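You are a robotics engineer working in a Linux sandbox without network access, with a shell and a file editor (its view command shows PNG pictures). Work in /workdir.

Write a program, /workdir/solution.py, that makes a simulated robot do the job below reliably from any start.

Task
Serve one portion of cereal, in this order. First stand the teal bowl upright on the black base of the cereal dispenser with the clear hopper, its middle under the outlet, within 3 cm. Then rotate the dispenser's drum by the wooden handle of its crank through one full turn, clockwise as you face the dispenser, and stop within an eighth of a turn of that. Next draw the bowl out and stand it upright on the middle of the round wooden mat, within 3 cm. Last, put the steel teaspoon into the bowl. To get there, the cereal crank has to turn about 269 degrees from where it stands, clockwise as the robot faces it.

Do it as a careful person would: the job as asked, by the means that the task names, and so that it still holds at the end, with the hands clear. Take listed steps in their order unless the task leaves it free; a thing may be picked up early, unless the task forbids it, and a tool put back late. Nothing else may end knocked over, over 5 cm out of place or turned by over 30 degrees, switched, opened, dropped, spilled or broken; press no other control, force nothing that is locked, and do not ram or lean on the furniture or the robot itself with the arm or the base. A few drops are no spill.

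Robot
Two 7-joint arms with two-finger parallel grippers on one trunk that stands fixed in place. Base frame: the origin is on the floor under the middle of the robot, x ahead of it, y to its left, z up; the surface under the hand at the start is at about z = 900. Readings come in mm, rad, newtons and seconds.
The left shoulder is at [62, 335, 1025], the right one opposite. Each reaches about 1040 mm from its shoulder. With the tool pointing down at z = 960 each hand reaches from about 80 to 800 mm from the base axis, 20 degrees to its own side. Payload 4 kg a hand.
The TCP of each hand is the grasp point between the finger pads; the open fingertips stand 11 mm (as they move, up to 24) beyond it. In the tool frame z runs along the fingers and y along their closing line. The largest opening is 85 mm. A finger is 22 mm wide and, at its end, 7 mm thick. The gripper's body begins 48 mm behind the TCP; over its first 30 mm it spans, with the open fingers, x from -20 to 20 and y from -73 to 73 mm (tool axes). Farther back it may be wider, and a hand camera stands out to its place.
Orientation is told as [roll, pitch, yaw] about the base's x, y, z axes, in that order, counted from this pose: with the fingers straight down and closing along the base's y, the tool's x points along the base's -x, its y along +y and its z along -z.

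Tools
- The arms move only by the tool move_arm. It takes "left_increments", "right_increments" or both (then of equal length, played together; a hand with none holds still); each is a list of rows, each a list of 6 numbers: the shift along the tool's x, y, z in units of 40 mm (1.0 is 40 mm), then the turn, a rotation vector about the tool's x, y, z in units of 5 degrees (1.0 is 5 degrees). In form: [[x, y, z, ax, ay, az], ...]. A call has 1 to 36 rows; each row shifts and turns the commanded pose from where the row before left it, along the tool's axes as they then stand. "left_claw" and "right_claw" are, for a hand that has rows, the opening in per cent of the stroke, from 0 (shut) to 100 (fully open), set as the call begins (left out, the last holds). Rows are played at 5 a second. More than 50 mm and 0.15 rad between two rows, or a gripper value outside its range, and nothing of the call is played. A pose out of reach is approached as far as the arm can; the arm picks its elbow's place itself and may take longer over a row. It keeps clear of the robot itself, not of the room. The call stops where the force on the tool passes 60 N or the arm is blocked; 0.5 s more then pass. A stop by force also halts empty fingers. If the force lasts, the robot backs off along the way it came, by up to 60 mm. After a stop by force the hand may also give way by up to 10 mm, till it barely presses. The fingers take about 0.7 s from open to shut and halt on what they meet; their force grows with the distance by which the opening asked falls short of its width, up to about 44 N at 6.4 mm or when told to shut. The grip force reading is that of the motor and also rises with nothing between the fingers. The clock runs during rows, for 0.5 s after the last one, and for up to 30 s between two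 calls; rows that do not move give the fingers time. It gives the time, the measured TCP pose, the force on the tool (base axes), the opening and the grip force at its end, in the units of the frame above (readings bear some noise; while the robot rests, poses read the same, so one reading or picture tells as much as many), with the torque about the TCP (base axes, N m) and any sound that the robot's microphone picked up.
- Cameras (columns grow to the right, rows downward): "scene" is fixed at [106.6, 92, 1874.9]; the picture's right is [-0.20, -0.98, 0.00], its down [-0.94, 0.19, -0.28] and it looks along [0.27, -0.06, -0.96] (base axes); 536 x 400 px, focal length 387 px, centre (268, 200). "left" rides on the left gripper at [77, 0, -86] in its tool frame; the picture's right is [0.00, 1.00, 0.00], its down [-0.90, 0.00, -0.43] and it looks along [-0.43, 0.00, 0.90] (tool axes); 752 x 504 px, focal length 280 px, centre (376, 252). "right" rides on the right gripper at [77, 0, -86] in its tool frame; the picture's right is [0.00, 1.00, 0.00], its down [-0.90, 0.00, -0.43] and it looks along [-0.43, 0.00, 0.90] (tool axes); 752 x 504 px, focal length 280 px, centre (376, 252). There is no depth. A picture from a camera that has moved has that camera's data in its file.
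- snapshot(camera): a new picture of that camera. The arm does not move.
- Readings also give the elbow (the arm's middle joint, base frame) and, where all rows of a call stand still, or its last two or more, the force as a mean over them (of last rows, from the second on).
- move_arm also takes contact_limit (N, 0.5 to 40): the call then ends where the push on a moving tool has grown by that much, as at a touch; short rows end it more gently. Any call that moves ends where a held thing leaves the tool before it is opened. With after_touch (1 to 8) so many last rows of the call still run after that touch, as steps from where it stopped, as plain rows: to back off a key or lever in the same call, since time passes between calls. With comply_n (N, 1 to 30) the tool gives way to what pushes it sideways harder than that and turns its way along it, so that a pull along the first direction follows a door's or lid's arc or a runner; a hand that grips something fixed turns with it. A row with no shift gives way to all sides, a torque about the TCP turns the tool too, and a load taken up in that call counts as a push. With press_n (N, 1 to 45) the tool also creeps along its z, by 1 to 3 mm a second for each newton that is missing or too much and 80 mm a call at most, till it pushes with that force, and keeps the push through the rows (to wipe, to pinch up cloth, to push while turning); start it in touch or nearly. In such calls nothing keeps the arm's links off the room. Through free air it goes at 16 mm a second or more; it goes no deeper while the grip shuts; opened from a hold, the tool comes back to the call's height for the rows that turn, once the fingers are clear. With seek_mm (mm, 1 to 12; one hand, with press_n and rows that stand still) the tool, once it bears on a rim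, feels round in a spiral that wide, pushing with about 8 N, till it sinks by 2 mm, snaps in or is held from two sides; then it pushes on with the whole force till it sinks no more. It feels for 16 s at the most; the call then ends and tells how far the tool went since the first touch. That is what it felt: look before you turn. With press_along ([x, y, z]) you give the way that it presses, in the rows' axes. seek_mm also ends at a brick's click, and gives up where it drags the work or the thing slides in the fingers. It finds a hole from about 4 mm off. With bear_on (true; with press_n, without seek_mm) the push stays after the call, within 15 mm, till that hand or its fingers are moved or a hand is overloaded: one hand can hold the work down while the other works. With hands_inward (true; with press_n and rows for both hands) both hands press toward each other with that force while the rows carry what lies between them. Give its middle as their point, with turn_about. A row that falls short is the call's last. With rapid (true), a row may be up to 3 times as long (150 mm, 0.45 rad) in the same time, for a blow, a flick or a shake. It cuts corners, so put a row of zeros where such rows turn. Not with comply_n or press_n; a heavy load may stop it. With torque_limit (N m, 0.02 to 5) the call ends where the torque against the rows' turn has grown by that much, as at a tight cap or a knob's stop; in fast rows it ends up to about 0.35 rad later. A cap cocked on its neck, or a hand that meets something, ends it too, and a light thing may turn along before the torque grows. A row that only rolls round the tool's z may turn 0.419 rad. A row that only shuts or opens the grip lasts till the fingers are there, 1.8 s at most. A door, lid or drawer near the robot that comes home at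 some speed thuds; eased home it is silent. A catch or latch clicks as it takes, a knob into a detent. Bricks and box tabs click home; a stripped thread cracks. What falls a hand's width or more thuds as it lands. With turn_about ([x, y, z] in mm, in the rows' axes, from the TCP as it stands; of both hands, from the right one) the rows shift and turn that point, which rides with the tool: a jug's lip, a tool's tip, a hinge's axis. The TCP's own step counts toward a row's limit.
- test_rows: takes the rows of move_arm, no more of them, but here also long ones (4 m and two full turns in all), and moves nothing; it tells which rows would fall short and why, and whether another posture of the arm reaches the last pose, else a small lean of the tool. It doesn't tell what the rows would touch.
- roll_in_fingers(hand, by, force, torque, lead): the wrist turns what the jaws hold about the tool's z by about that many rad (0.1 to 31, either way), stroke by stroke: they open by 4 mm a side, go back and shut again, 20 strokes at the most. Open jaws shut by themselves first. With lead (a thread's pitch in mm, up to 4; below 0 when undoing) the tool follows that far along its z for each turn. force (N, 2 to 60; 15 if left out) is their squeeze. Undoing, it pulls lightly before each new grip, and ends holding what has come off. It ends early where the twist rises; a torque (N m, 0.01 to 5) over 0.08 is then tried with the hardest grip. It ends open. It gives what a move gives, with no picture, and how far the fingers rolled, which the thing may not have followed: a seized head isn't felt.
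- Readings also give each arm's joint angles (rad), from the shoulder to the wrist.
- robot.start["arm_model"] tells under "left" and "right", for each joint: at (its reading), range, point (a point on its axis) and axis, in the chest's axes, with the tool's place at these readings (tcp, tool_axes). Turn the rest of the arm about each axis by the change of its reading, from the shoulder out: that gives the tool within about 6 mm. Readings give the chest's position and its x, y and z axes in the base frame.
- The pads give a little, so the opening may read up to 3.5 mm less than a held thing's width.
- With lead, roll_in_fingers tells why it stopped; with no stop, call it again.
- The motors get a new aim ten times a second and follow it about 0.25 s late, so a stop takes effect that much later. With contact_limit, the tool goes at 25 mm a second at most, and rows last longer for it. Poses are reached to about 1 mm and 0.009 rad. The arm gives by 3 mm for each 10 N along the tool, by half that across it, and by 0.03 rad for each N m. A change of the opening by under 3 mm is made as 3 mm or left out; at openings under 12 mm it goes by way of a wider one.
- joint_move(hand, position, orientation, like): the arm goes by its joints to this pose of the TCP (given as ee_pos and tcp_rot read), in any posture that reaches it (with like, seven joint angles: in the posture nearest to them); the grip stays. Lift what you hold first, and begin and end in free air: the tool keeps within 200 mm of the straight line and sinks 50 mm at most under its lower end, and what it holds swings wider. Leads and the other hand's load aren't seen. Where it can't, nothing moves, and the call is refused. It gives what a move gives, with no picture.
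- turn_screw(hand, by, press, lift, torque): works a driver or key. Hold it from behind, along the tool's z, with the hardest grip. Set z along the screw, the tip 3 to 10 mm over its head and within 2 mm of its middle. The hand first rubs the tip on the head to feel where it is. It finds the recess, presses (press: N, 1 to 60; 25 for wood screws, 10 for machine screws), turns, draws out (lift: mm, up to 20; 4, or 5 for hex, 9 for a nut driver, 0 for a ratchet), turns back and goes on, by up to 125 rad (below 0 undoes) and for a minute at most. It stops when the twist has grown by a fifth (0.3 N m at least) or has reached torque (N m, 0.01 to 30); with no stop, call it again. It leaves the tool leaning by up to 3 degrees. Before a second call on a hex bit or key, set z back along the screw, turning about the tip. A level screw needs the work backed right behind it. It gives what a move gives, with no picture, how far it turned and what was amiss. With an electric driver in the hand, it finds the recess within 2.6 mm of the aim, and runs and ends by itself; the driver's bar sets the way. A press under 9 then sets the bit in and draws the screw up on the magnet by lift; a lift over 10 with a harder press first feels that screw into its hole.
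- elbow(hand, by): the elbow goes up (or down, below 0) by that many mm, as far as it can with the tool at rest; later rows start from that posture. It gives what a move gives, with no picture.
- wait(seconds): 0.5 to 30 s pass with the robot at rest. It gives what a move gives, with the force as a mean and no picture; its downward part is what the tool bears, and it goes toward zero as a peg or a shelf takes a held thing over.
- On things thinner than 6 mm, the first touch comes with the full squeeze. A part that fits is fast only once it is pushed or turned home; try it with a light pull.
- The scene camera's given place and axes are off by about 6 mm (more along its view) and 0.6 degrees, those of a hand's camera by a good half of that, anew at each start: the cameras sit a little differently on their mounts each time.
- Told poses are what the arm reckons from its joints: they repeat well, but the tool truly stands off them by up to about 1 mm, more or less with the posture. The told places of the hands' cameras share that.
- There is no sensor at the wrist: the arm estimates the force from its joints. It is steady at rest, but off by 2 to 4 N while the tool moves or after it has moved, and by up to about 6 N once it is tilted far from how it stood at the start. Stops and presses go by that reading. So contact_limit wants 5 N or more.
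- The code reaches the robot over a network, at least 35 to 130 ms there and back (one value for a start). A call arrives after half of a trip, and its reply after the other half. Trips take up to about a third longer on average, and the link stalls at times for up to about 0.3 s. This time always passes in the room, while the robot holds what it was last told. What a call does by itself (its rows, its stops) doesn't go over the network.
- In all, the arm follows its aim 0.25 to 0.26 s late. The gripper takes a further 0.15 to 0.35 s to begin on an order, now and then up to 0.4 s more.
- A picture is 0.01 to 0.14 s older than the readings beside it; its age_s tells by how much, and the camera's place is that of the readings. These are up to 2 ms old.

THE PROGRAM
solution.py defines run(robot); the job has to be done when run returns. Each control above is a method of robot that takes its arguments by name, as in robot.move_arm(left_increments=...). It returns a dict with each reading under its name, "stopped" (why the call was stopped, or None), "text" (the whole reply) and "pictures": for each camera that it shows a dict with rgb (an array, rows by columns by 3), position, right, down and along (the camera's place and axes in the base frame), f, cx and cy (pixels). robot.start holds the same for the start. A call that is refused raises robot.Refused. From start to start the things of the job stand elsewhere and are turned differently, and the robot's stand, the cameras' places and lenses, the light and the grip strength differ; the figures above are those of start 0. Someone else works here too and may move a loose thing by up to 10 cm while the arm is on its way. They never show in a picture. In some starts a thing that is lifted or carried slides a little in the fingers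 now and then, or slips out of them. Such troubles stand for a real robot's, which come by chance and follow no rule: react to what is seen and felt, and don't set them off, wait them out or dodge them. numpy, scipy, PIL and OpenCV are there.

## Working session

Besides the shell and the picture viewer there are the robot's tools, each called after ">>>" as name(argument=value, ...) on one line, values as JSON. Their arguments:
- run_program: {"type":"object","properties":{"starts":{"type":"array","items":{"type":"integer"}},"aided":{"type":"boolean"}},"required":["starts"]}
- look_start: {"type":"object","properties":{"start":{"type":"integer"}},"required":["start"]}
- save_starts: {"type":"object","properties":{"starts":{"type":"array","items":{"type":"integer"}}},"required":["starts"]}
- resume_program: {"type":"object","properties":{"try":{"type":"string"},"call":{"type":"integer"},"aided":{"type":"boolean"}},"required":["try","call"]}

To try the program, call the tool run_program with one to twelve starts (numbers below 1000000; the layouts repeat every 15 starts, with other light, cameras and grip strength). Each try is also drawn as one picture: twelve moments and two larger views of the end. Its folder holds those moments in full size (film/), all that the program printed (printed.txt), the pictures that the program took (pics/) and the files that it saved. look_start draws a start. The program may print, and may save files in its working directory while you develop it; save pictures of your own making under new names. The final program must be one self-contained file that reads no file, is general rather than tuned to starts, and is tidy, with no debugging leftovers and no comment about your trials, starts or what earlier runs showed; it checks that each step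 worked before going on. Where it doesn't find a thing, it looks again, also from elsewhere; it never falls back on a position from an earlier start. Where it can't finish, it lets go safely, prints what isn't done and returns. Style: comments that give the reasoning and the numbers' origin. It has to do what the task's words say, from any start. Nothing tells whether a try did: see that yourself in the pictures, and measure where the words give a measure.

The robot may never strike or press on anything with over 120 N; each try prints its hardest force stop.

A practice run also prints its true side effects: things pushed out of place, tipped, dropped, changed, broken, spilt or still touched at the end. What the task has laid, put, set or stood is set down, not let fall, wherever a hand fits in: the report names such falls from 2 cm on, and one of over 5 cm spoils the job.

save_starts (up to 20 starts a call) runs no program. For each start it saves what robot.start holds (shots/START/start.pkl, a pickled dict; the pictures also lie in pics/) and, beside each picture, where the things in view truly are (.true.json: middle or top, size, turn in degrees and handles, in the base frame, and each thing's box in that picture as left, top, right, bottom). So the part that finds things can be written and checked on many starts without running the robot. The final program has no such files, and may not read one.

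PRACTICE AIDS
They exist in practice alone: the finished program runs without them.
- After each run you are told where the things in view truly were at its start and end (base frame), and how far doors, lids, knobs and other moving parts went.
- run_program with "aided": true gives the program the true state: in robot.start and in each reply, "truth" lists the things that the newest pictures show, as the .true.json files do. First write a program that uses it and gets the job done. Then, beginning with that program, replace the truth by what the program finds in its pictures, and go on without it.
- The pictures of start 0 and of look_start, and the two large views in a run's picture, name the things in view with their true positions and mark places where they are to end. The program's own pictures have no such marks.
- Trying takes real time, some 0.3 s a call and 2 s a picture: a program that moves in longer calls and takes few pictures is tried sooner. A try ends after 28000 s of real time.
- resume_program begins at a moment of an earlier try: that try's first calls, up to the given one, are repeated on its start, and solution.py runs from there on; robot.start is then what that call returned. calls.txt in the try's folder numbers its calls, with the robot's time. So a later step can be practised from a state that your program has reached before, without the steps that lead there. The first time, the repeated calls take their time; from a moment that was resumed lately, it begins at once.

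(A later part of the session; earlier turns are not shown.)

```bash
cd /workdir; sed -n 1,400p src/d_job.py
```

```text
# ------------------------------------------------------------------ the job

ATTEMPTS = 10  # per step
LANE = -175.0  # here, in front of the dispenser, the bowl's rim is clear of the base and crank
CARRY_Z = BASE_Z + 9  # the bowl travels just high enough to clear the base and the mat
# Held level, the bowl would bring the hand's upper knuckle against the drum housing. Tipped
# 16 degrees toward the hand it leaves some 15 mm there, and its far rim 10 mm under the outlet.
TIP = radians(16)
BOWL_GAP, CRANK_GAP, SPOON_GAP = 30.0, 52.0, 28.0  # openings before the grip
SPOON_HOLD = 80.0  # the spoon is held here, from its tip: the fingers then still fit in the bowl
SPOON_RISE = radians(30)  # so steeply it lies between the bowl's bottom and its rim
RIM_BALLS = np.column_stack([ring(RIM_R - 3, RIM_Z - 3, 24), np.full(24, 3)])
SPOON_BALLS = np.array([[x - SPOON_HOLD, 0, 3, 3] for x in np.linspace(0, SPOON_LENGTH, 5)])
EMPTY_GAP = 1.2  # shut fingers read 0 when empty, 3 to 6 on the bowl's wall and 9.5 on the spoon
# A joint move keeps to the way planned for it only roughly, so it begins and ends this far from
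# everything. Nearer in, the hand goes by straight rows.
OPEN_AIR = 60.0


def rim_grip(side, tip=0.0):
    """The tool in the frame of a bowl whose x axis points to the hand; side is the camera's.

    The pads take the top 26 mm of the wall, whose middle lies at radius 64.6 and height 47.3.
    """
    along = -np.array([sin(WALL_LEAN + tip), 0, cos(WALL_LEAN + tip)])
    return frame(np.array([64.6, 0, 47.3]) - (TIPS - 13) * along, along, side * Y)


def rim_hand(bowl, side, yaw, tip):
    """The open hand on the rim where yaw points, so that the bowl is tipped as the fingers shut."""
    toward = carry(turn(UP, yaw), X)
    still_to_tip = np.clip(tip - bowl[:3, 2] @ toward, 0, tip)
    return frame(bowl[:3, 3], bowl[:3, 2], toward) @ rim_grip(side, still_to_tip)


def bowl_at(x, y, z, yaw, tip):
    """A bowl that would stand at x, y, z, tipped about the edge of its foot toward the hand."""
    return standing(x, y, z, yaw) @ shift(FOOT_R, 0, 0) @ turn(Y, tip) @ shift(-FOOT_R, 0, 0)


def spoon_at(x, y, z, yaw, rise):
    """The spoon's frame moved to where it is held, with its handle raised by an angle."""
    return standing(x, y, z, yaw) @ turn(Y, -rise)


def spoon_key(spoon):
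    """The numbers for spoon_at that give a spoon's pose."""
    return np.array([*carry(spoon, [SPOON_HOLD, 0, 0]), heading(spoon), math.asin(spoon[2, 0])])


def spoon_grip(side, lean, hold):
    """The tool in the frame of spoon_at, leaning along the spoon; side is the camera's.

    The lower corner of the 22 mm wide fingertips comes level with the spoon's underside.
    """
    return shift(hold - SPOON_HOLD, 0, 11 * abs(sin(lean))) @ turn(Y, lean) @ frame((0, 0, TIPS), -UP, side * X)


def backed(pose, distance):
    return pose @ shift(0, 0, -distance)


def raised(pose, height):
    return shift(0, 0, height) @ pose


class Job:
    def __init__(self, robot):
        self.robot = robot
        self.room = Room()
        self.arms = Arm(robot, "left"), Arm(robot, "right")
        self.eyes = Eyes(robot, self.room, self.arms)
        self.attempt = 0  # how often the present step has failed
        self.overview = None  # views of the whole counter, as long as the spoon lies untouched
        self.empty_places = []  # where the spoon was sought in vain
        self.slipped = None  # where the spoon last slipped out of the fingers
        self.crank_start = None

    @property
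    def aside(self):
        """0, 1 or -1, so that a new attempt looks from somewhere else."""
        return (0, 1, -1)[self.attempt % 3]

    # ---------------------------------------------------------- getting about

    def other(self, arm):
        return self.arms[arm is self.arms[0]]

    def spacing(self, arm, track):
        """How far the arm keeps from the other one in these postures."""
        others, other_radii = self.other(arm).balls(self.other(arm).joints)
        return min((np.linalg.norm(centres[:, None] - others, axis=2) - radii[:, None] - other_radii).min()
                   for centres, radii in map(arm.balls, track))

    def clearance(self, arm, joints):
        return min(self.room.clearance(*arm.balls(joints)), self.spacing(arm, [joints]))

    def rest_pose(self, arm):
        """High over the counter's front and aside, the camera outside and looking in."""
        return frame((310, arm.sign * 290, self.room.top + 400), (0.38, -arm.sign * 0.28, -1), arm.sign * Y)

    def route(self, arm, goal):
        """Postures that lead clear of everything to the goal, straight or by stops; or None."""
        need = min(40, self.clearance(arm, arm.joints) - 3, self.clearance(arm, goal) - 3)

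        def clear(a, b):
            share = 0.0
            while share < 1:
                joints = a + share * (b - a)
                spare = self.clearance(arm, joints) - need
                if spare < 0:
                    return False
                # On to where a part of the arm could first have used up the room to spare.
                travel = arm.balls(joints + 0.01 * (b - a))[0] - arm.balls(joints)[0]
                share += 0.01 * np.clip(spare, 8, 80) / max(np.linalg.norm(travel, axis=1).max(), 0.1)
            return True

        def stops():
            yield []
            lifted = [arm.solve(joints, raised(arm.chain(joints)[0], 130)) for joints in (arm.joints, goal)]
            yield from (lifted[1:], lifted[:1], lifted)
            # Failing that, the shortest of many detours to the sides of the straight way.
            spread = np.random.default_rng(0).normal(0, 0.6, (120, 7))
            for stop in sorted((arm.joints + goal) / 2 + spread, key=lambda stop: (
                    np.linalg.norm(stop - arm.joints) + np.linalg.norm(stop - goal))):
                yield [stop]

        for between in stops():
            legs = list(zip([arm.joints, *between], [*between, goal]))
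            if (all(stop is not None and arm.margin(stop) > 0.1 for stop in between)
                    and all(clear(a, b) for a, b in legs)):
                # In pieces of 0.8 rad a joint move has no cause to leave the way checked here.
                return [joints for a, b in legs for joints in
                        np.linspace(a, b, 2 + int(abs(b - a)[:6].max() / 0.8))[1:]]
        return None

    def track(self, arm, joints, path, margin, need):
        """The postures along a path, if it starts with the needed room and the links stay clear."""
        track = arm.follow(joints, path, margin)
        if not track or self.room.clearance(*arm.balls(track[0])) < need:
            return None
        for centres, radii in map(arm.balls, track[::2]):
            if self.room.clearance(centres[:Arm.LINK_BALLS], radii[:Arm.LINK_BALLS], False) < 20:
                return None
        return track

    def way_out(self, arm, joints, pose):
        """Poses that lead up or frontward into the open, 15 mm apart, and the posture at their end."""
        facing = turn(UP, pi if self.room.dispenser is None else self.room.front)
        strides = [15 * unit(carry(facing, way)) for way in itertools.product((0, 1), (0, -1, 1), (1, 0))
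                   if way[0] or way[2]]
        poses, free = [pose], self.room.clearance(*arm.balls(joints))
        while free < OPEN_AIR and len(poses) < 13:
            onward = [(shift(*stride) @ poses[-1]) for stride in strides]
            steps = [(self.room.clearance(*arm.balls(track[0])), track[0], pose) for pose in onward
                     if (track := arm.follow(joints, [pose], 0.05))]
            best = max(steps, key=lambda step: step[0], default=None)
            if best is None or best[0] < free - 2:
                break
            free, joints, pose = best
            poses.append(pose)
        return poses[1:], joints

    def swing(self, arm, goal):
        """Come out into the open and go by the joints to a posture; False if there is no way."""
        if poses := self.way_out(arm, arm.joints, arm.pose)[0]:
            arm.move(poses, strict=False)
        route = self.route(arm, goal)
        return route is not None and all(map(arm.swing, route))

    def begin(self, options, gap=None, need=3.0):
        """Bring a hand to the start of the first option (arm, path, ...) that it can follow whole.

        It comes with its fingers at the gap, and has the needed room there.
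        """
        for margin, count in ((0.25, 60), (0.06, 400)):
            for option in itertools.islice(options(), count):
                arm, path = option[:2]
                for joints in arm.postures(path[0])[:10]:
                    track = self.track(arm, joints, path, margin, need)
                    if not track:
                        continue
                    if len(path) > 1 and self.spacing(arm, track) < 50:
                        self.make_way(self.other(arm))
                    way, entry = self.way_out(arm, track[0], path[0])
                    log('way', len(way), round(self.room.clearance(*arm.balls(track[0]))), round(self.room.clearance(*arm.balls(entry))))
                    if self.spacing(arm, [entry, *track]) < 30 or not self.swing(arm, entry):
                        continue
                    if not arm.reaches(way[::-1] + path):
                        break
                    if gap:
                        arm.fingers(gap)
                    if way:
                        arm.move([*way[::-1], path[0]])
                    return option
        raise NoWay("no way was found that the arms can go")

    def go(self, arm, pose):
        if np.linalg.norm(arm.pose - pose) > 5:
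            self.begin(lambda: [(arm, [pose])])

    def rest(self, *arms):
        for arm in sorted(arms or self.arms, key=lambda arm: arm.pose[2, 3]):  # the busy one first
            self.go(arm, self.rest_pose(arm))

    def make_way(self, arm):
        """Turn a resting arm outward about its shoulder."""
        shoulder = shift(*arm.points[1])
        self.go(arm, shoulder @ turn(UP, arm.sign * radians(65)) @ np.linalg.inv(shoulder) @ self.rest_pose(arm))

    def withdraw(self, arm):
        """Draw the open fingers back off what they held, which reaches 26 mm up their pads."""
        arm.move([backed(arm.pose, 38)], step=20, strict=False)

    def look_at(self, target, distance, directions, arms=None):
        """A picture of the target from the first (azimuth, elevation) that a hand can take up."""
        def options():
            for azimuth, elevation in directions:
                toward = carry(turn(UP, azimuth) @ turn(Y, -elevation), X)
                sight = frame(target + distance * toward, -toward, carry(turn(UP, azimuth + pi / 2), X))
                for arm in arms or sorted(self.arms, key=lambda arm: -arm.sign * target[1]):
                    # Turned 10 degrees, the target lies mid-way in what the fingers leave free.
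                    poses = [sight @ turn(UP, roll) @ turn(Y, radians(10)) @ shift(*-HAND_CAMERA)
                             for roll in np.arange(6) * pi / 3]
                    for pose in sorted(poses, key=lambda pose: -pose[:3, 0] @ arm.pose[:3, 0]):
                        yield arm, [pose]
        return self.eyes.look(self.begin(options, need=35.0)[0].side)

    # ---------------------------------------------------------- finding things

    def look_over(self):
        """Seven views of the whole counter: two from each hand over it, three with the hands at rest."""
        views = []
        self.rest(self.arms[1])
        for arm in self.arms:
            for x, y, lean, yaw in ((400, 110, 15, 90), (320, 150, 24, 10)):
                self.go(arm, shift(x, arm.sign * (y + 35 * (self.attempt % 3)), self.room.top + 400)
                        @ turn(Y, -radians(lean)) @ turn(UP, arm.sign * radians(yaw)) @ turn(Y, pi))
                views += self.eyes.look(arm.side)
            self.rest(arm)
        return views + self.eyes.look()

    def survey(self):
        """Calibrate the cameras, and find the dispenser and its tall neighbours."""
        room, eyes = self.room, self.eyes
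        for arm in self.arms:
            # 400 mm up the hands are above everything on the counter, whose tallest is 362.
            x, _, z = arm.pose[:3, 3]
            lifted = shift(min(x, 330) - x, 0, room.top + 400 - z) @ arm.pose
            arm.move([raised(arm.pose, 60), lifted], rest=0, strict=False)
        views = self.overview = self.look_over()
        room.top = calibrate(views, room.top)
        log('top', room.top)
        found = eyes.dispenser(views)
        if found is None:
            raise Trouble("the dispenser is nowhere to be seen")
        room.dispenser, room.crank = found
        # Like the dispenser, its neighbours stand square to the wall.
        room.crock, room.press = (find(views, heading(room.dispenser)) for find in (eyes.crock, eyes.press))
        log('obstacles', *[None if p is None else carry(np.linalg.inv(room.dispenser), p[:3, 3]).round() for p in (room.crock, room.press)])
        if (room.crock is None or room.press is None) and self.attempt == 0:
            raise Trouble("not all of the dispenser's neighbours are seen")
        self.measure_dispenser()
        self.crank_start = room.crank

    def measure_dispenser(self):
        """Look at the dispenser from front left and front right; returns these views."""
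        room, views = self.room, []
        self.rest()
        for azimuths in ((35, 20, 50, 5), (5, 55, 20)):
            for arm in self.arms:
                directions = [(room.front - arm.sign * radians(azimuth), radians(elevation))
                              for elevation in (40, 50, 30) for azimuth in azimuths]
                views += self.look_at(carry(room.dispenser, [-60, 0, 80]), 320, directions, [arm])
                self.rest(arm)
            found = self.eyes.dispenser(views, room.dispenser) or self.eyes.dispenser(views)
            if found:
                room.dispenser, room.crank = found
                log('dispenser', room.dispenser[:3, 3].round(1), np.degrees([heading(room.dispenser), room.crank]).round(1))
                return views
        raise Trouble("the dispenser is not to be seen")

    def find(self, finder, name):
        """Find a thing with both hands at rest; failing that, from further places."""
        self.rest()
        views = self.eyes.look()
        found = finder(views)
        for x, y in ((-260, 200), (-260, -150), (-100, 0)):
            if found is None:
                directions = [(self.room.front + radians(turned), radians(55)) for turned in (0, 30, -30)]
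                views += self.look_at(carry(self.room.dispenser, [x, y + 50 * self.aside, 0]), 400, directions)
                self.rest()
                found = finder(views)
        if found is None:
            raise Trouble(f"the {name} is nowhere to be seen")
        return found

    def find_bowl(self):
        bowl = self.find(self.eyes.bowl, "bowl")
        self.room.bowl = bowl[:3, 3]
        return bowl

    # ---------------------------------------------------------- the bowl

    def at_dispenser(self, place):
        x, y, _ = carry(np.linalg.inv(self.room.dispenser), place)
        return x > LANE + 20 and abs(y) < BASE_HALF + FOOT_R

    def bowl_holds(self, arm, side, bowl):
        """The ways (cost, yaw, tip) in which a hand has room to hold a bowl that stands so."""
        place = bowl[:3, 3]
        front, under = self.room.front, self.at_dispenser(place)
        holds, balls = [], hand_balls(BOWL_GAP)
        tip = TIP if under else 0.0
        for turned in np.radians(range(-60, 61, 10) if under else range(-140, 141, 20)):
            open_hand = rim_hand(bowl, side, front + turned, tip)
            lifted = raised(bowl_at(*place, front + turned, tip) @ rim_grip(side), 9)
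            free = self.room.sweep([lifted, open_hand, backed(open_hand, 40)], balls, False)
            postures = arm.postures(open_hand) if free > 0 else []
            if postures:
                # From the front the hand stays clear of things at the sides that it has not seen.
                cost = 0.6 * abs(turned) - min(free, 20) / 6 - 2 * min(arm.margin(postures[0]), 0.4)
                holds.append((cost + arm.crossing(place), front + turned, tip))
        return holds

    def bowl_keys(self, source, target, first, last, via):
        """Key rows of a carry: in and out of the dispenser straight, between them by a via."""
        room, height = self.room, self.room.top + CARRY_Z
        lanes = []
        for place, hold in ((source, first), (target, last)):
            y = carry(np.linalg.inv(room.dispenser), place)[1]
            lanes.append([[*carry(room.dispenser, [LANE, y, 0])[:2], height, *hold]]
                         if self.at_dispenser(place) else [])
        if lanes[0] and lanes[1] and first == last:
            lanes = [[], []]
        middle = [] if via is None else [[*carry(room.dispenser, via)[:2], height,
                                          (first[0] + last[0]) / 2, 0]]
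        return [[*source[:2], height, *first], *lanes[0], *middle, *lanes[1], [*target[:2], height, *last]]

    def passable(self, bowls, grip):
        """Whether bowl and hand keep 20 mm from everything; less near the ends and the dispenser."""
        free = np.minimum(self.room.along(bowls, RIM_BALLS, False),
                          self.room.along([bowl @ grip for bowl in bowls], hand_balls(0), False))
        for bowl, room in zip(bowls, free):
            need = min(min(free[end], 10) - 3 + apart(bowl[:3, 3], bowls[end][:3, 3]) / 5 for end in (0, -1))
            if room < min(need, 2 if self.at_dispenser(bowl[:3, 3]) else 20):
                return False
        return True

    def bowl_options(self, source, target):
        pairs = []
        for arm, side in itertools.product(self.arms, (1, -1)):
            for a, b in itertools.product(*(self.bowl_holds(arm, side, end) for end in (source, shift(*target)))):
                if abs(a[1] - b[1]) < radians(150):
                    pairs.append((a[0] + b[0] + 0.5 * abs(a[1] - b[1]), arm, side, a[1:], b[1:]))
        pairs.sort(key=lambda pair: pair[0])
        vias = [None] + [(x, y, 0) for x in (-210, -260, -310, -350) for y in (110, 0, -110)]

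        def options():
            for _, arm, side, first, last in pairs[:400]:
                grip = rim_grip(side)
                for via in vias:
                    keys = self.bowl_keys(source[:3, 3], target, first, last, via)
                    bowls = [bowl_at(*key) for key in blend(keys, 25, 0.15)]
                    if self.passable(bowls, grip):
                        hand = rim_hand(source, side, *first)
                        above = raised(backed(hand, 90), 0 if first[1] else 40)
                        path = straight([above, above, backed(hand, 45), hand, bowls[0] @ grip], 40, 0.15)
                        yield arm, path + [bowl @ grip for bowl in bowls], side, first, last, via
                        break
        return options

    def bowl_in_hand(self, arm, grip):
        """The tool's pose in the frame of the bowl that it holds, measured afresh where it can be."""
        if arm.gap < EMPTY_GAP:
            raise Trouble("the bowl has slipped out of the fingers")
        bowl = self.eyes.held_bowl(self.eyes.look(arm.side), arm.pose @ np.linalg.inv(grip), arm.pose)
        if bowl is None:
            return grip
        bowl = frame(bowl[:3, 3], bowl[:3, 2], arm.pose[:3, 3] - bowl[:3, 3])
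        log('held', carry(bowl, [0, 0, 29.5]).round(1), math.degrees(math.acos(min(1, bowl[2, 2]))))
        return np.linalg.inv(bowl) @ arm.pose

    def grasp_bowl(self, arm, bowl, side, hold):
        """Shut the fingers on the rim; returns the bowl's pose as it was last seen."""
        # Someone may move the bowl while the hand comes, so it looks from afar and from close by.
        for close in (False, True):
            if close:
                arm.move([backed(rim_hand(bowl, side, *hold), 45)], step=25)
            bowl = self.eyes.bowl(self.eyes.look(arm.side), bowl)
            if bowl is None or apart(bowl[:3, 3], self.room.bowl) > 15:
                raise Trouble("the bowl is not where it was seen")
        if arm.move([rim_hand(bowl, side, *hold)], step=12, touch=10):
            raise Trouble("the fingers met something above the bowl's rim")
        arm.fingers(0)
        if arm.gap < EMPTY_GAP:
            raise Trouble("the fingers shut beside the bowl's rim")
        return bowl

    def move_bowl(self, target, target_moved):
```

```bash
cd /workdir; sed -n 401,760p src/d_job.py; cat src/z_debug.py src/z_exp.py
```

```text
        """Take the bowl by its rim and stand it at the target, unless it stands there already."""
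        room, bowl = self.room, self.find_bowl()
        if apart(room.bowl, target) < 10:
            return
        arm, _, side, first, last, via = self.begin(self.bowl_options(bowl, target), BOWL_GAP)
        try:
            bowl = self.grasp_bowl(arm, bowl, side, first)
            keys, grip = self.bowl_keys(bowl[:3, 3], target, first, last, via), rim_grip(side)
            room.bowl = None
            arm.move([bowl_at(*keys[0]) @ grip], step=7)
            # The bowl may slide in the fingers, so it is measured before every leg.
            for index in range(1, len(keys)):
                grip = self.bowl_in_hand(arm, grip)
                if index == len(keys) - 1 and target_moved():
                    raise Trouble("the bowl's place has been moved")
                arm.move([bowl_at(*key) @ grip for key in blend(keys[index - 1:index + 1], 18, 0.07)], step=19)
            grip = self.bowl_in_hand(arm, grip)
            arm.move([raised(bowl_at(*target, *last) @ grip, 6)], step=8)
            self.set_down(arm, 14)
            room.bowl = target
            # The open fingers follow the wall as the bowl tips back onto its foot.
            arm.move([rim_hand(shift(*target), side, *last)], step=6, rest=0)
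        except Trouble:
            self.free_bowl(arm)
            raise
        finally:
            self.withdraw(arm)

    def set_down(self, arm, depth):
        """Lower what is held until it is felt to stand, by at most the depth, and let go."""
        arm.move([raised(arm.pose, -depth)], step=2.5, rest=0, touch=5)
        arm.fingers(BOWL_GAP)

    def free_bowl(self, arm):
        """After trouble: stand the bowl, if it is still held, on level ground, and open the hand."""
        if EMPTY_GAP < arm.gap < 15:
            x = carry(np.linalg.inv(self.room.dispenser), arm.pose[:3, 3])[0]
            if self.at_dispenser(arm.pose[:3, 3] + RIM_R * self.room.dispenser[:3, 0]):
                way = min(0, LANE - FOOT_R - x) * self.room.dispenser[:3, 0]
                arm.move([shift(*way) @ arm.pose], step=12, touch=20)
            self.set_down(arm, CARRY_Z + 15)
        arm.fingers(BOWL_GAP)

    def check_bowl(self, views, place, name, failure=Trouble):
        """The pose of the bowl, which must stand upright at a place, well within the 30 mm allowed."""
        bowl = self.eyes.bowl(views)
        if bowl is None:
            bowl = self.find_bowl()
        self.room.bowl = bowl[:3, 3]
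        off, tilt = apart(bowl[:3, 3], place), math.degrees(leaning(bowl))
        log('check', name, bowl[:3, 3].round(1), np.round(place, 1), round(off), round(tilt, 1))
        if off > 21 or tilt > 6:
            raise failure(f"the bowl stands {off:.0f} mm from {name} and leans {tilt:.0f} degrees")
        return bowl

    def bowl_under_outlet(self):
        room = self.room

        def moved():
            found = self.eyes.dispenser(self.eyes.look())
            return found is not None and apart(found[0][:3, 3], room.dispenser[:3, 3]) > 15

        if self.attempt:
            self.measure_dispenser()
        # 6 mm toward the front, a fifth of what is allowed, leave the hand that much more room.
        self.move_bowl(carry(room.dispenser, [-6, 0, BASE_Z]), moved)
        self.check_bowl(self.measure_dispenser(), room.dispenser[:3, 3], "the outlet")

    def mat_moved(self, views):
        """Measure the mat anew if it shows, which under the bowl it hardly does."""
        known, seen = self.room.mat, self.eyes.mat(views)
        self.room.mat = known if seen is None else seen
        return apart(self.room.mat, known) > 15

    def bowl_onto_mat(self):
        room = self.room

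        def merit(place):
            free = room.sweep([raised(shift(*place), 11)], RIM_BALLS, False)
            return min(free, 18) - 0.3 * apart(place, room.mat)

        if self.attempt:
            self.measure_dispenser()
        if room.mat is None or apart(self.find_bowl()[:3, 3], room.mat) > MAT_R:
            room.mat = self.find(self.eyes.mat, "mat")
        # The mat's middle, or up to 12 mm off it where the rim would come too near a neighbour.
        target = max((room.mat + offset for radius in (0, 6, 12) for offset in ring(radius, 0, 8)), key=merit)
        self.move_bowl(target, lambda: self.mat_moved(self.eyes.look()))
        self.rest()
        views = self.eyes.look()
        self.mat_moved(views)
        self.check_bowl(views, room.mat, "the mat's middle")

    # ---------------------------------------------------------- the crank

    def crank_pose(self, angle, roll):
        """The tool round the handle's outer 33 mm, turning with it. At roll 0 the camera lies
        outward and the fingers shut along the handle's way."""
        outward = handle_place(angle + roll, 0) - AXLE_Z * UP
        return self.room.dispenser @ frame(handle_place(angle, HANDLE_END + 10), X, outward)

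    def crank_arc(self, goal, roll):
        count = 2 + int(abs(goal - self.room.crank) / 0.1)
        return [self.crank_pose(angle, roll) for angle in np.linspace(self.room.crank, goal, count)]

    def crank_done(self):
        """How far the crank has come from its first stand, counted from -45 to 315 degrees."""
        return (self.room.crank - self.crank_start + pi / 4) % (2 * pi) - pi / 4

    def turn_crank(self):
        room = self.room
        if self.attempt:
            self.measure_dispenser()
        self.rest()
        left_to_turn = CRANK_TURN - self.crank_done()

        def options():
            for off, half, arm in itertools.product((0, -20, 20, -40, 40, -65, 65, 90), (0, 180), self.arms[::-1]):
                roll = radians(off + half)
                arc = self.crank_arc(room.crank + left_to_turn, roll)
                ends = backed(arc[0], 70), backed(arc[-1], 70)
                # The hand's own grip on the handle is no collision: only its body counts.
                if room.sweep(arc + list(ends), hand_balls(CRANK_GAP)[hand_balls(0)[:, 2] < -30]) > 8:
                    yield arm, [ends[0], backed(arc[0], 45), *arc[::2], arc[-1], ends[1]], roll
        arm, _, roll = self.begin(options, CRANK_GAP)
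        bowl = self.eyes.bowl(self.eyes.look())
        if bowl is not None and apart(bowl[:3, 3], room.bowl) > 25:
            raise Undone("the bowl has been moved from under the outlet")
        arc = self.crank_arc(room.crank + left_to_turn, roll)
        try:
            arm.move([backed(arc[0], 45)], rest=0)
            if arm.move([arc[0]], step=12, touch=8):
                raise Trouble("the fingers met the crank before they were round its handle")
            # The handle is 20 mm thick; a little under that gives the lightest grip, about 20 N.
            arm.fingers(17.5)
            if not 18.5 < arm.gap < 26:
                raise Trouble("the fingers did not shut on the crank's handle")
            arm.move(arc)
            room.crank += left_to_turn
        finally:
            arm.fingers(CRANK_GAP)
            arm.move([backed(arm.pose, 70)], step=20)
        self.check_crank()

    def check_crank(self):
        self.measure_dispenser()
        # Half of the 45 degrees allowed are left for the error of two measured angles.
        if abs(self.crank_done() - CRANK_TURN) > radians(22):
            raise Trouble(f"the crank has turned {math.degrees(self.crank_done()):.0f} degrees")

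    # ---------------------------------------------------------- the spoon

    def spoon_grips(self, spoon, holds, leans, height):
        """The ways (clearance, arm, grip, lean, approach) to take the spoon from a height above it."""
        for hold, side, lean in itertools.product(holds, (1, -1), np.radians(leans)):
            grip = spoon_grip(side, lean, hold)
            hand = spoon_at(*spoon_key(spoon)) @ grip
            approach = [backed(raised(hand, height), 60), raised(hand, height)]
            free = self.room.sweep([*approach, hand], hand_balls(SPOON_GAP))
            for arm in self.arms if free > 3 else ():
                if arm.postures(hand) and arm.postures(approach[0]):
                    yield free, arm, grip, lean, approach

    def serving_keys(self, spoon, yaw, via):
        """Key rows from the counter into the bowl: low across, level over the rim, then head down."""
        room, start = self.room, spoon_key(spoon)
        inside = carry(standing(*room.bowl, yaw), [36, 0, 0])[:2]
        # 45 mm clears the low things on a counter, such as a brush.
        low, high = room.top + 45, room.mat[2] + RIM_Z + 12
        keys = [start, [*start[:2], low, start[3], 0]]
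        if via is not None:
            keys.append([*carry(room.dispenser, via)[:2], low, start[3], 0])
        near = room.bowl[:2] + (RIM_R + SPOON_HOLD + 15) * unit(keys[-1][:2] - room.bowl[:2])
        # In the end the head is on the cereal, 12 mm over the bottom, and the handle just over the rim.
        return keys + [[*near, low, yaw, 0], [*near, high, yaw, 0], [*inside, high, yaw, 0],
                       *([*inside, room.mat[2] + z, yaw, SPOON_RISE] for z in (56, 46))]

    def serving_options(self, spoon):
        room, first = self.room, heading(spoon)
        choices, balls = [], hand_balls(SPOON_GAP)
        for at_spoon, arm, grip, lean, approach in self.spoon_grips(spoon, [SPOON_HOLD], range(-36, 37, 12), 50):
            for yaw in first + np.radians(range(-240, 241, 30)):
                ends = [spoon_at(*key) @ grip for key in self.serving_keys(spoon, yaw, None)[-3::2]]
                at_bowl = room.sweep(ends, balls, False)
                if at_bowl > 10 and arm.postures(ends[1]):
                    cost = (0.4 * abs(yaw - first) + 5 * abs(lean) + 2 * (1 + ends[1][2, 2])
                            - min(at_spoon, 25) / 6 - min(at_bowl, 40) / 20
                            + arm.crossing(room.bowl) + arm.crossing(spoon[:3, 3]))
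                    choices.append((cost, arm, grip, approach, yaw, min(at_spoon, at_bowl)))
        choices.sort(key=lambda choice: choice[0])
        y = carry(np.linalg.inv(room.dispenser) @ spoon, [SPOON_HOLD, 0, 0])[1]
        vias = [None] + [(x, share * y, 0) for x in (-220, -280, -340) for share in (1, 0.5)]

        def options():
            for _, arm, grip, approach, yaw, at_ends in choices:
                for via in vias:
                    keys = self.serving_keys(spoon, yaw, via)
                    path = [spoon_at(*key) @ grip for key in blend(keys, 35, 0.2)]
                    # The way leads over bare counter, where a spoon that slips can be taken up again.
                    below = [spoon_at(x, y, room.top + 9, turned, 0) for x, y, _, turned, _ in blend(keys[:-4], 35, 0.2)]
                    if room.sweep(path, balls, False) > min(20, at_ends - 3) and room.sweep(below, SPOON_BALLS) > 8:
                        yield arm, approach + path, grip, functools.partial(self.serving_keys, yaw=yaw, via=via)
                        break
        return options

    def clearing_options(self, spoon):
        """Ways to take a spoon that lies awkwardly, anywhere by its handle, and lay it in the open."""
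        room, start, balls = self.room, spoon_key(spoon), hand_balls(SPOON_GAP)
        lift = [0, 0, 15, 0, 0]
        ways = []
        # The counter before the dispenser is bare: the bowl has come and gone there.
        for x, y in itertools.product((-200, -250, -290), (-100, -50, 0, 50, 100)):
            end = np.array([*carry(room.dispenser, [x, y, 0]), start[3], 0])
            keys = [start, start + lift, [*end[:2], *(start + lift)[2:]], end + lift, end]
            free = room.along([raised(spoon_at(*key), 60) for key in np.linspace(start, end, 12)],
                              SPOON_BALLS + [0, 0, -10, 0])
            ways.append((free.mean() + free[-1] - apart(start, end) / 20, keys))
        ways.sort(key=lambda way: -way[0])
        grips = sorted(self.spoon_grips(spoon, (80, 115, 55), (0, 20, -20, 40, -40, 55, -55), 9), key=lambda grip: (
            3 * abs(grip[3]) - min(grip[0], 25) / 6 + grip[1].crossing(start)))

        def options():
            for at_spoon, arm, grip, _, approach in grips:
                for _, keys in ways[:6]:
                    path = [spoon_at(*key) @ grip for key in blend(keys, 25, 0.2)]
                    if room.sweep(path, balls) > min(15, at_spoon - 2):
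                        yield arm, approach + path, grip, keys
                        break
        return options

    def find_spoon(self):
        """The spoon's likeliest pose; a place where it was sought in vain counts for less."""
        views, self.overview = self.overview or self.look_over(), None
        candidates = [(score * 0.6 ** sum(apart(pose[:3, 3], place) < 30 for place in self.empty_places), pose)
                      for score, pose in self.eyes.spoon_candidates(views)]
        log('candidates', *[(round(float(score), 2), carry(pose, [74, 0, 0])[:2].round().tolist()) for score, pose in candidates[:3]])
        score, spoon = max(candidates, key=lambda candidate: candidate[0])
        # The spoon scores 0.8 to 1.5, chance patterns mostly under 0.7; a close look will tell.
        if score < 0.45:
            raise Trouble("the spoon is nowhere to be seen")
        return spoon

    def aim_at_spoon(self, arm, planned, grip):
        """Look at the spoon from afar and from close by; returns its pose."""
        spoon, views = planned, []
        for close in (False, True):
            if close:
                arm.move([raised(spoon_at(*spoon_key(spoon)) @ grip, 50)], step=25)
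            views += self.eyes.look(arm.side)
            spoon = self.eyes.spoon(views, spoon)
            if spoon is None or apart(spoon[:3, 3], planned[:3, 3]) > 20:
                self.empty_places.append(planned[:3, 3])
                raise Trouble("the spoon is not where it was seen")
        return spoon

    def grasp_spoon(self, arm, hand):
        arm.move([raised(hand, 9)], step=15)
        arm.move([raised(hand, -7)], step=1.5, rest=0, touch=5)
        log('touch', arm.pose[2, 3] - hand[2, 3])
        # The handle is only 2 to 3 mm thick, so the fingertips must stay down on the counter as they
        # shut. The arm's give turns 1.2 mm into about 4 N.
        arm.move([raised(arm.pose, -1.2)], rest=1)
        arm.fingers(0)
        if abs(arm.gap - STEM_WIDTH) > 4:
            raise Trouble("the fingers did not shut on the spoon's handle")

    def move_spoon(self, arm, grip, keys):
        """Take the spoon at the first key row, and lay it down at the last or where it touches."""
        passed, pause = [], max(1, len(keys) - 5)  # it looks at the bowl before it goes over the rim

        def go(keys, step, swing, touch=None):
            poses = [spoon_at(*key) @ grip for key in blend(keys, step, swing)]
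            passed.extend(poses)
            arm.move(poses, touch=touch)

        try:
            self.grasp_spoon(arm, spoon_at(*keys[0]) @ grip)
            go(keys[:2], 8, 0.1)
            go(keys[1:pause + 1], 25, 0.12)
            bowl = self.eyes.bowl(self.eyes.look())
            if bowl is not None and apart(bowl[:3, 3], self.room.bowl) > 25:
                raise Undone("the bowl has been moved from the mat")
            go(keys[pause:-1], 25, 0.1)
            go(keys[-2:], 3, 0.1, touch=6)
        except Trouble:
            if passed and arm.gap > EMPTY_GAP:  # still held: lay it back the way it came
                nearest = np.argmin([np.linalg.norm(pose - arm.pose) for pose in passed])
                arm.move(passed[nearest::-1], touch=10)
            elif passed:
                self.slipped = arm.pose @ np.linalg.inv(grip)
            raise
        finally:
            arm.fingers(20)
            self.withdraw(arm)

    def serve_spoon(self, planned):
        arm, _, grip, keys = self.begin(self.serving_options(planned), SPOON_GAP)
        self.move_spoon(arm, grip, keys(self.aim_at_spoon(arm, planned, grip)))

    def clear_spoon(self, spoon):
        """Lay the spoon in the open; returns its new pose."""
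        arm, _, grip, keys = self.begin(self.clearing_options(spoon), SPOON_GAP)
        self.move_spoon(arm, grip, keys)
        return spoon_at(*keys[-1]) @ shift(-SPOON_HOLD, 0, 0)

    def served(self):
        """Whether the spoon is seen in the bowl, which must still stand on the mat."""
        room = self.room
        self.rest()
        back = math.atan2(-room.bowl[1], -room.bowl[0]) + self.aside * radians(50)
        directions = [(back + radians(turned), radians(elevation))
                      for elevation in (70, 60, 50) for turned in (0, 30, -30)]
        views = self.look_at(room.bowl + 30 * UP, 280, directions)
        self.rest()
        return self.eyes.spoon_in_bowl(views[0], self.check_bowl(views, room.mat, "the mat's middle", Undone))

    def spoon_into_bowl(self):
        # A spoon that slipped out of the fingers may have come to lie in the bowl.
        if self.attempt and self.served():
            return
        spoon = self.find_spoon()
        try:
            self.serve_spoon(spoon)
        except NoWay:
            self.serve_spoon(self.clear_spoon(spoon))
        if not self.served():
            raise Trouble("the spoon is not seen in the bowl")


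def run(robot):
    job = Job(robot)
    steps = (("look over the counter", job.survey),
             ("stand the bowl under the outlet", job.bowl_under_outlet),
             ("turn the crank", job.turn_crank),
             ("stand the bowl on the mat", job.bowl_onto_mat),
             ("put the spoon into the bowl", job.spoon_into_bowl),
             ("leave the crank at its full turn", job.check_crank))
    index, failures = 0, [0] * len(steps)
    while index < len(steps) and max(failures) < ATTEMPTS:
        name, step = steps[index]
        job.attempt = failures[index]
        log('STEP', name)
        try:
            step()
            index += 1
        except (Trouble, robot.Refused) as trouble:
            print(f"Trying to {name}: {trouble}.")
            log('TROUBLE', trouble)
            failures[index] += 1
            if isinstance(trouble, Undone):
                index -= 1
    # Every step lets go of what it holds, however it ends; here the hands only go clear.
    with contextlib.suppress(Trouble):
        job.rest()
    print("Done." if index == len(steps) else "Not done: " + "; ".join(name for name, _ in steps[index:]) + ".")


# ---- development wrapper
import json, time, sys
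def log(*a):
    with open('log.txt','a') as f: print(*a,file=f)
class Spy:
    def __init__(s,r): s.r=r; s.start=r.start; s.Refused=r.Refused; s.n=0; s.t0=time.time(); s.last=r.start
    def __getattr__(s,name):
        def call(**k):
            s.n+=1
            who=' '.join(f.f_code.co_name for f in [sys._getframe(i) for i in (3,2)])
            try: r=getattr(s.r,name)(**k)
            except s.Refused as e:
                log(s.n,name,'REFUSED',e,str(k)[:400]); raise
            if name=='snapshot':
                p=r['pictures'][k['camera']]
                with open('views.jsonl','a') as f:
                    f.write(json.dumps(dict(n=s.n,camera=k['camera'],who=who,step=getattr(log,'step',''),position=list(map(float,p['position'])),truth=r.get('truth'),
                        state={a:b for a,b in s.last.items() if a.startswith(('left_','right_')) or a=='t'}),default=lambda a:a.tolist())+'\n')
                T={t['name']:t for t in r.get('truth') or []}
                log(s.n,'snap',k['camera'],*[(n[-5:],T[n]['centre'],T[n].get('tilt',T[n].get('now'))) for n in ('cereal bowl','teaspoon') if n in T])
            elif name=='test_rows': log(s.n,'test',r['text'][:300])
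            else:
                s.last=r; h=k.get('hand') or ('left' if 'left_increments' in k else 'right')
                log(s.n,name,who,h,'t',r['t'],'real',round(time.time()-s.t0),r[h+'_ee_pos'],'F',r[h+'_ft_force'],'gap',r[h+'_finger_gap'],'q',np.round(r[h+'_joint angles'],1).tolist(),
                    ('dq %.2f'%abs(np.array(k['like'])-r[h+'_joint angles']).max()) if 'like' in k else '',(r['stopped'] or '')[:110],*[f'{a}={b}' for a,b in r.items() if 'sound' in a or 'heard' in a])
            return r
        return call
_run=run
def run(robot): _run(Spy(robot))
# ---- experiment: lets things slip on purpose
class Inject(Spy):
    def __init__(s,r,bowls,spoons):
        Spy.__init__(s,r); s.T={}; s.bowls,s.spoons=bowls,spoons; log('PLAN',bowls,spoons)
    def snapshot(s,**k):
        r=Spy.__getattr__(s,'snapshot')(**k)
        for t in r.get('truth') or []: s.T[t['name']]=t
        return r
    def move_arm(s,**k):
        call=Spy.__getattr__(s,'move_arm'); h='left' if 'left_increments' in k else 'right'; key=h+'_increments'
        job=s.job; arm=job.arms[h=='right']; room=job.room; rows=k[key]; names=[sys._getframe(i).f_code.co_name for i in (2,3,4)]
        P=[arm.pose]
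        for r in rows: P.append(P[-1]@small_pose([*np.multiply(r[:3],40),*np.radians(r[3:])*5]))
        f=None
        if names[0]=='move_bowl' and 1.2<arm.gap<8 and s.bowls and room.bowl is None:
            kind,step,v=s.bowls[0]; y=np.sign(arm.pose[2,1])*50
            if step==names[1]:
                f=[(carry(np.linalg.inv(room.dispenser)@p,[0,y,55])[0] if kind=='base' else apart(carry(p,[0,y,55]),room.mat))-v for p in P]; q=s.bowls
        if names[0]=='go' and names[2]=='serve_spoon' and 6<arm.gap<14 and s.spoons:
            f=[apart(carry(p,[0,0,24]),room.bowl)-s.spoons[0] for p in P]; q=s.spoons
        for i in range(len(rows) if f else 0):
            if f[i]*f[i+1]<0:
                log('INJECT',q.pop(0)); t=f[i]/(f[i]-f[i+1]); Z=[[0.]*6]
                call(**{key:rows[:i]+[[a*t for a in rows[i]]]})
                if q is s.bowls:
                    call(**{key:Z*6,h+'_claw':55}); call(**{key:[[0,0,-.5,0,0,0]]*2+Z}); r=call(**{key:Z*6,h+'_claw':0})
                else:
                    call(**{key:Z*4,h+'_claw':30}); call(**{key:[[0,0,-.4,0,0,0]]+Z}); r=call(**{key:Z*6,h+'_claw':0})
                return dict(r,stopped='injected slip')
        return call(**k)
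def true_spoon(T):
    t=T['teaspoon']; lo,hi=t['foot_top_z']; pitch=math.asin(np.clip((hi-lo-6)/128,0,1)) if t['tilt']>1 else 0
    P=standing(*t['centre'],radians(t['yaw']+180)); b=T['cereal bowl']['centre']
    if apart(carry(P,[50,0,0]),b)<apart(carry(P,[-50,0,0]),b): pitch=-pitch
    return P@turn(Y,pitch)@shift(-74,0,-3)
TRUTH_SPOON=True
_Job=Job
class Job(_Job):
    def __init__(s,robot): _Job.__init__(s,robot); robot.job=s
    if TRUTH_SPOON:
        def find_spoon(s):
            if s.slipped is None: return _Job.find_spoon(s)
            try: _Job.find_spoon(s)
            except Trouble: pass
            room=s.room; away=math.atan2(*(s.slipped[:3,3]-room.bowl)[1::-1]); target=carry(standing(*room.bowl,away),[100,0,10])
            log('CLOSE')
            for t in (1,-1):
                s.look_at(target,250,[(away+t*radians(a),radians(e)) for e in (60,70,50) for a in (50,75,25)])
            s.rest(); log('TRUE',s.robot.T['teaspoon'],s.robot.T['cereal bowl']['centre'])
            return true_spoon(s.robot.T)
        def served(s):
            r=_Job.served(s); t=s.robot.T['teaspoon']; log('SERVED',r,t,s.robot.T['cereal bowl']['centre'])
            return apart(t['centre'],s.robot.T['cereal bowl']['centre'])<55 and 908<t['foot_top_z'][0]<940
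def run(robot):
    g=np.random.default_rng(int(abs(sum(robot.start['left_ee_pos'])+robot.start['pictures']['scene']['rgb'].mean()*100)*10))
    bowls=[('base',['bowl_under_outlet','bowl_onto_mat'][int(g.integers(2))],round(g.uniform(-132,-95))),('mat','bowl_onto_mat',round(g.uniform(72,115)))]
    spoons=[round(d) for d in (g.uniform(135,165),g.uniform(110,135),g.uniform(90,110),g.uniform(70,90),g.uniform(40,70))]
    _run(Inject(robot,bowls,spoons))
```

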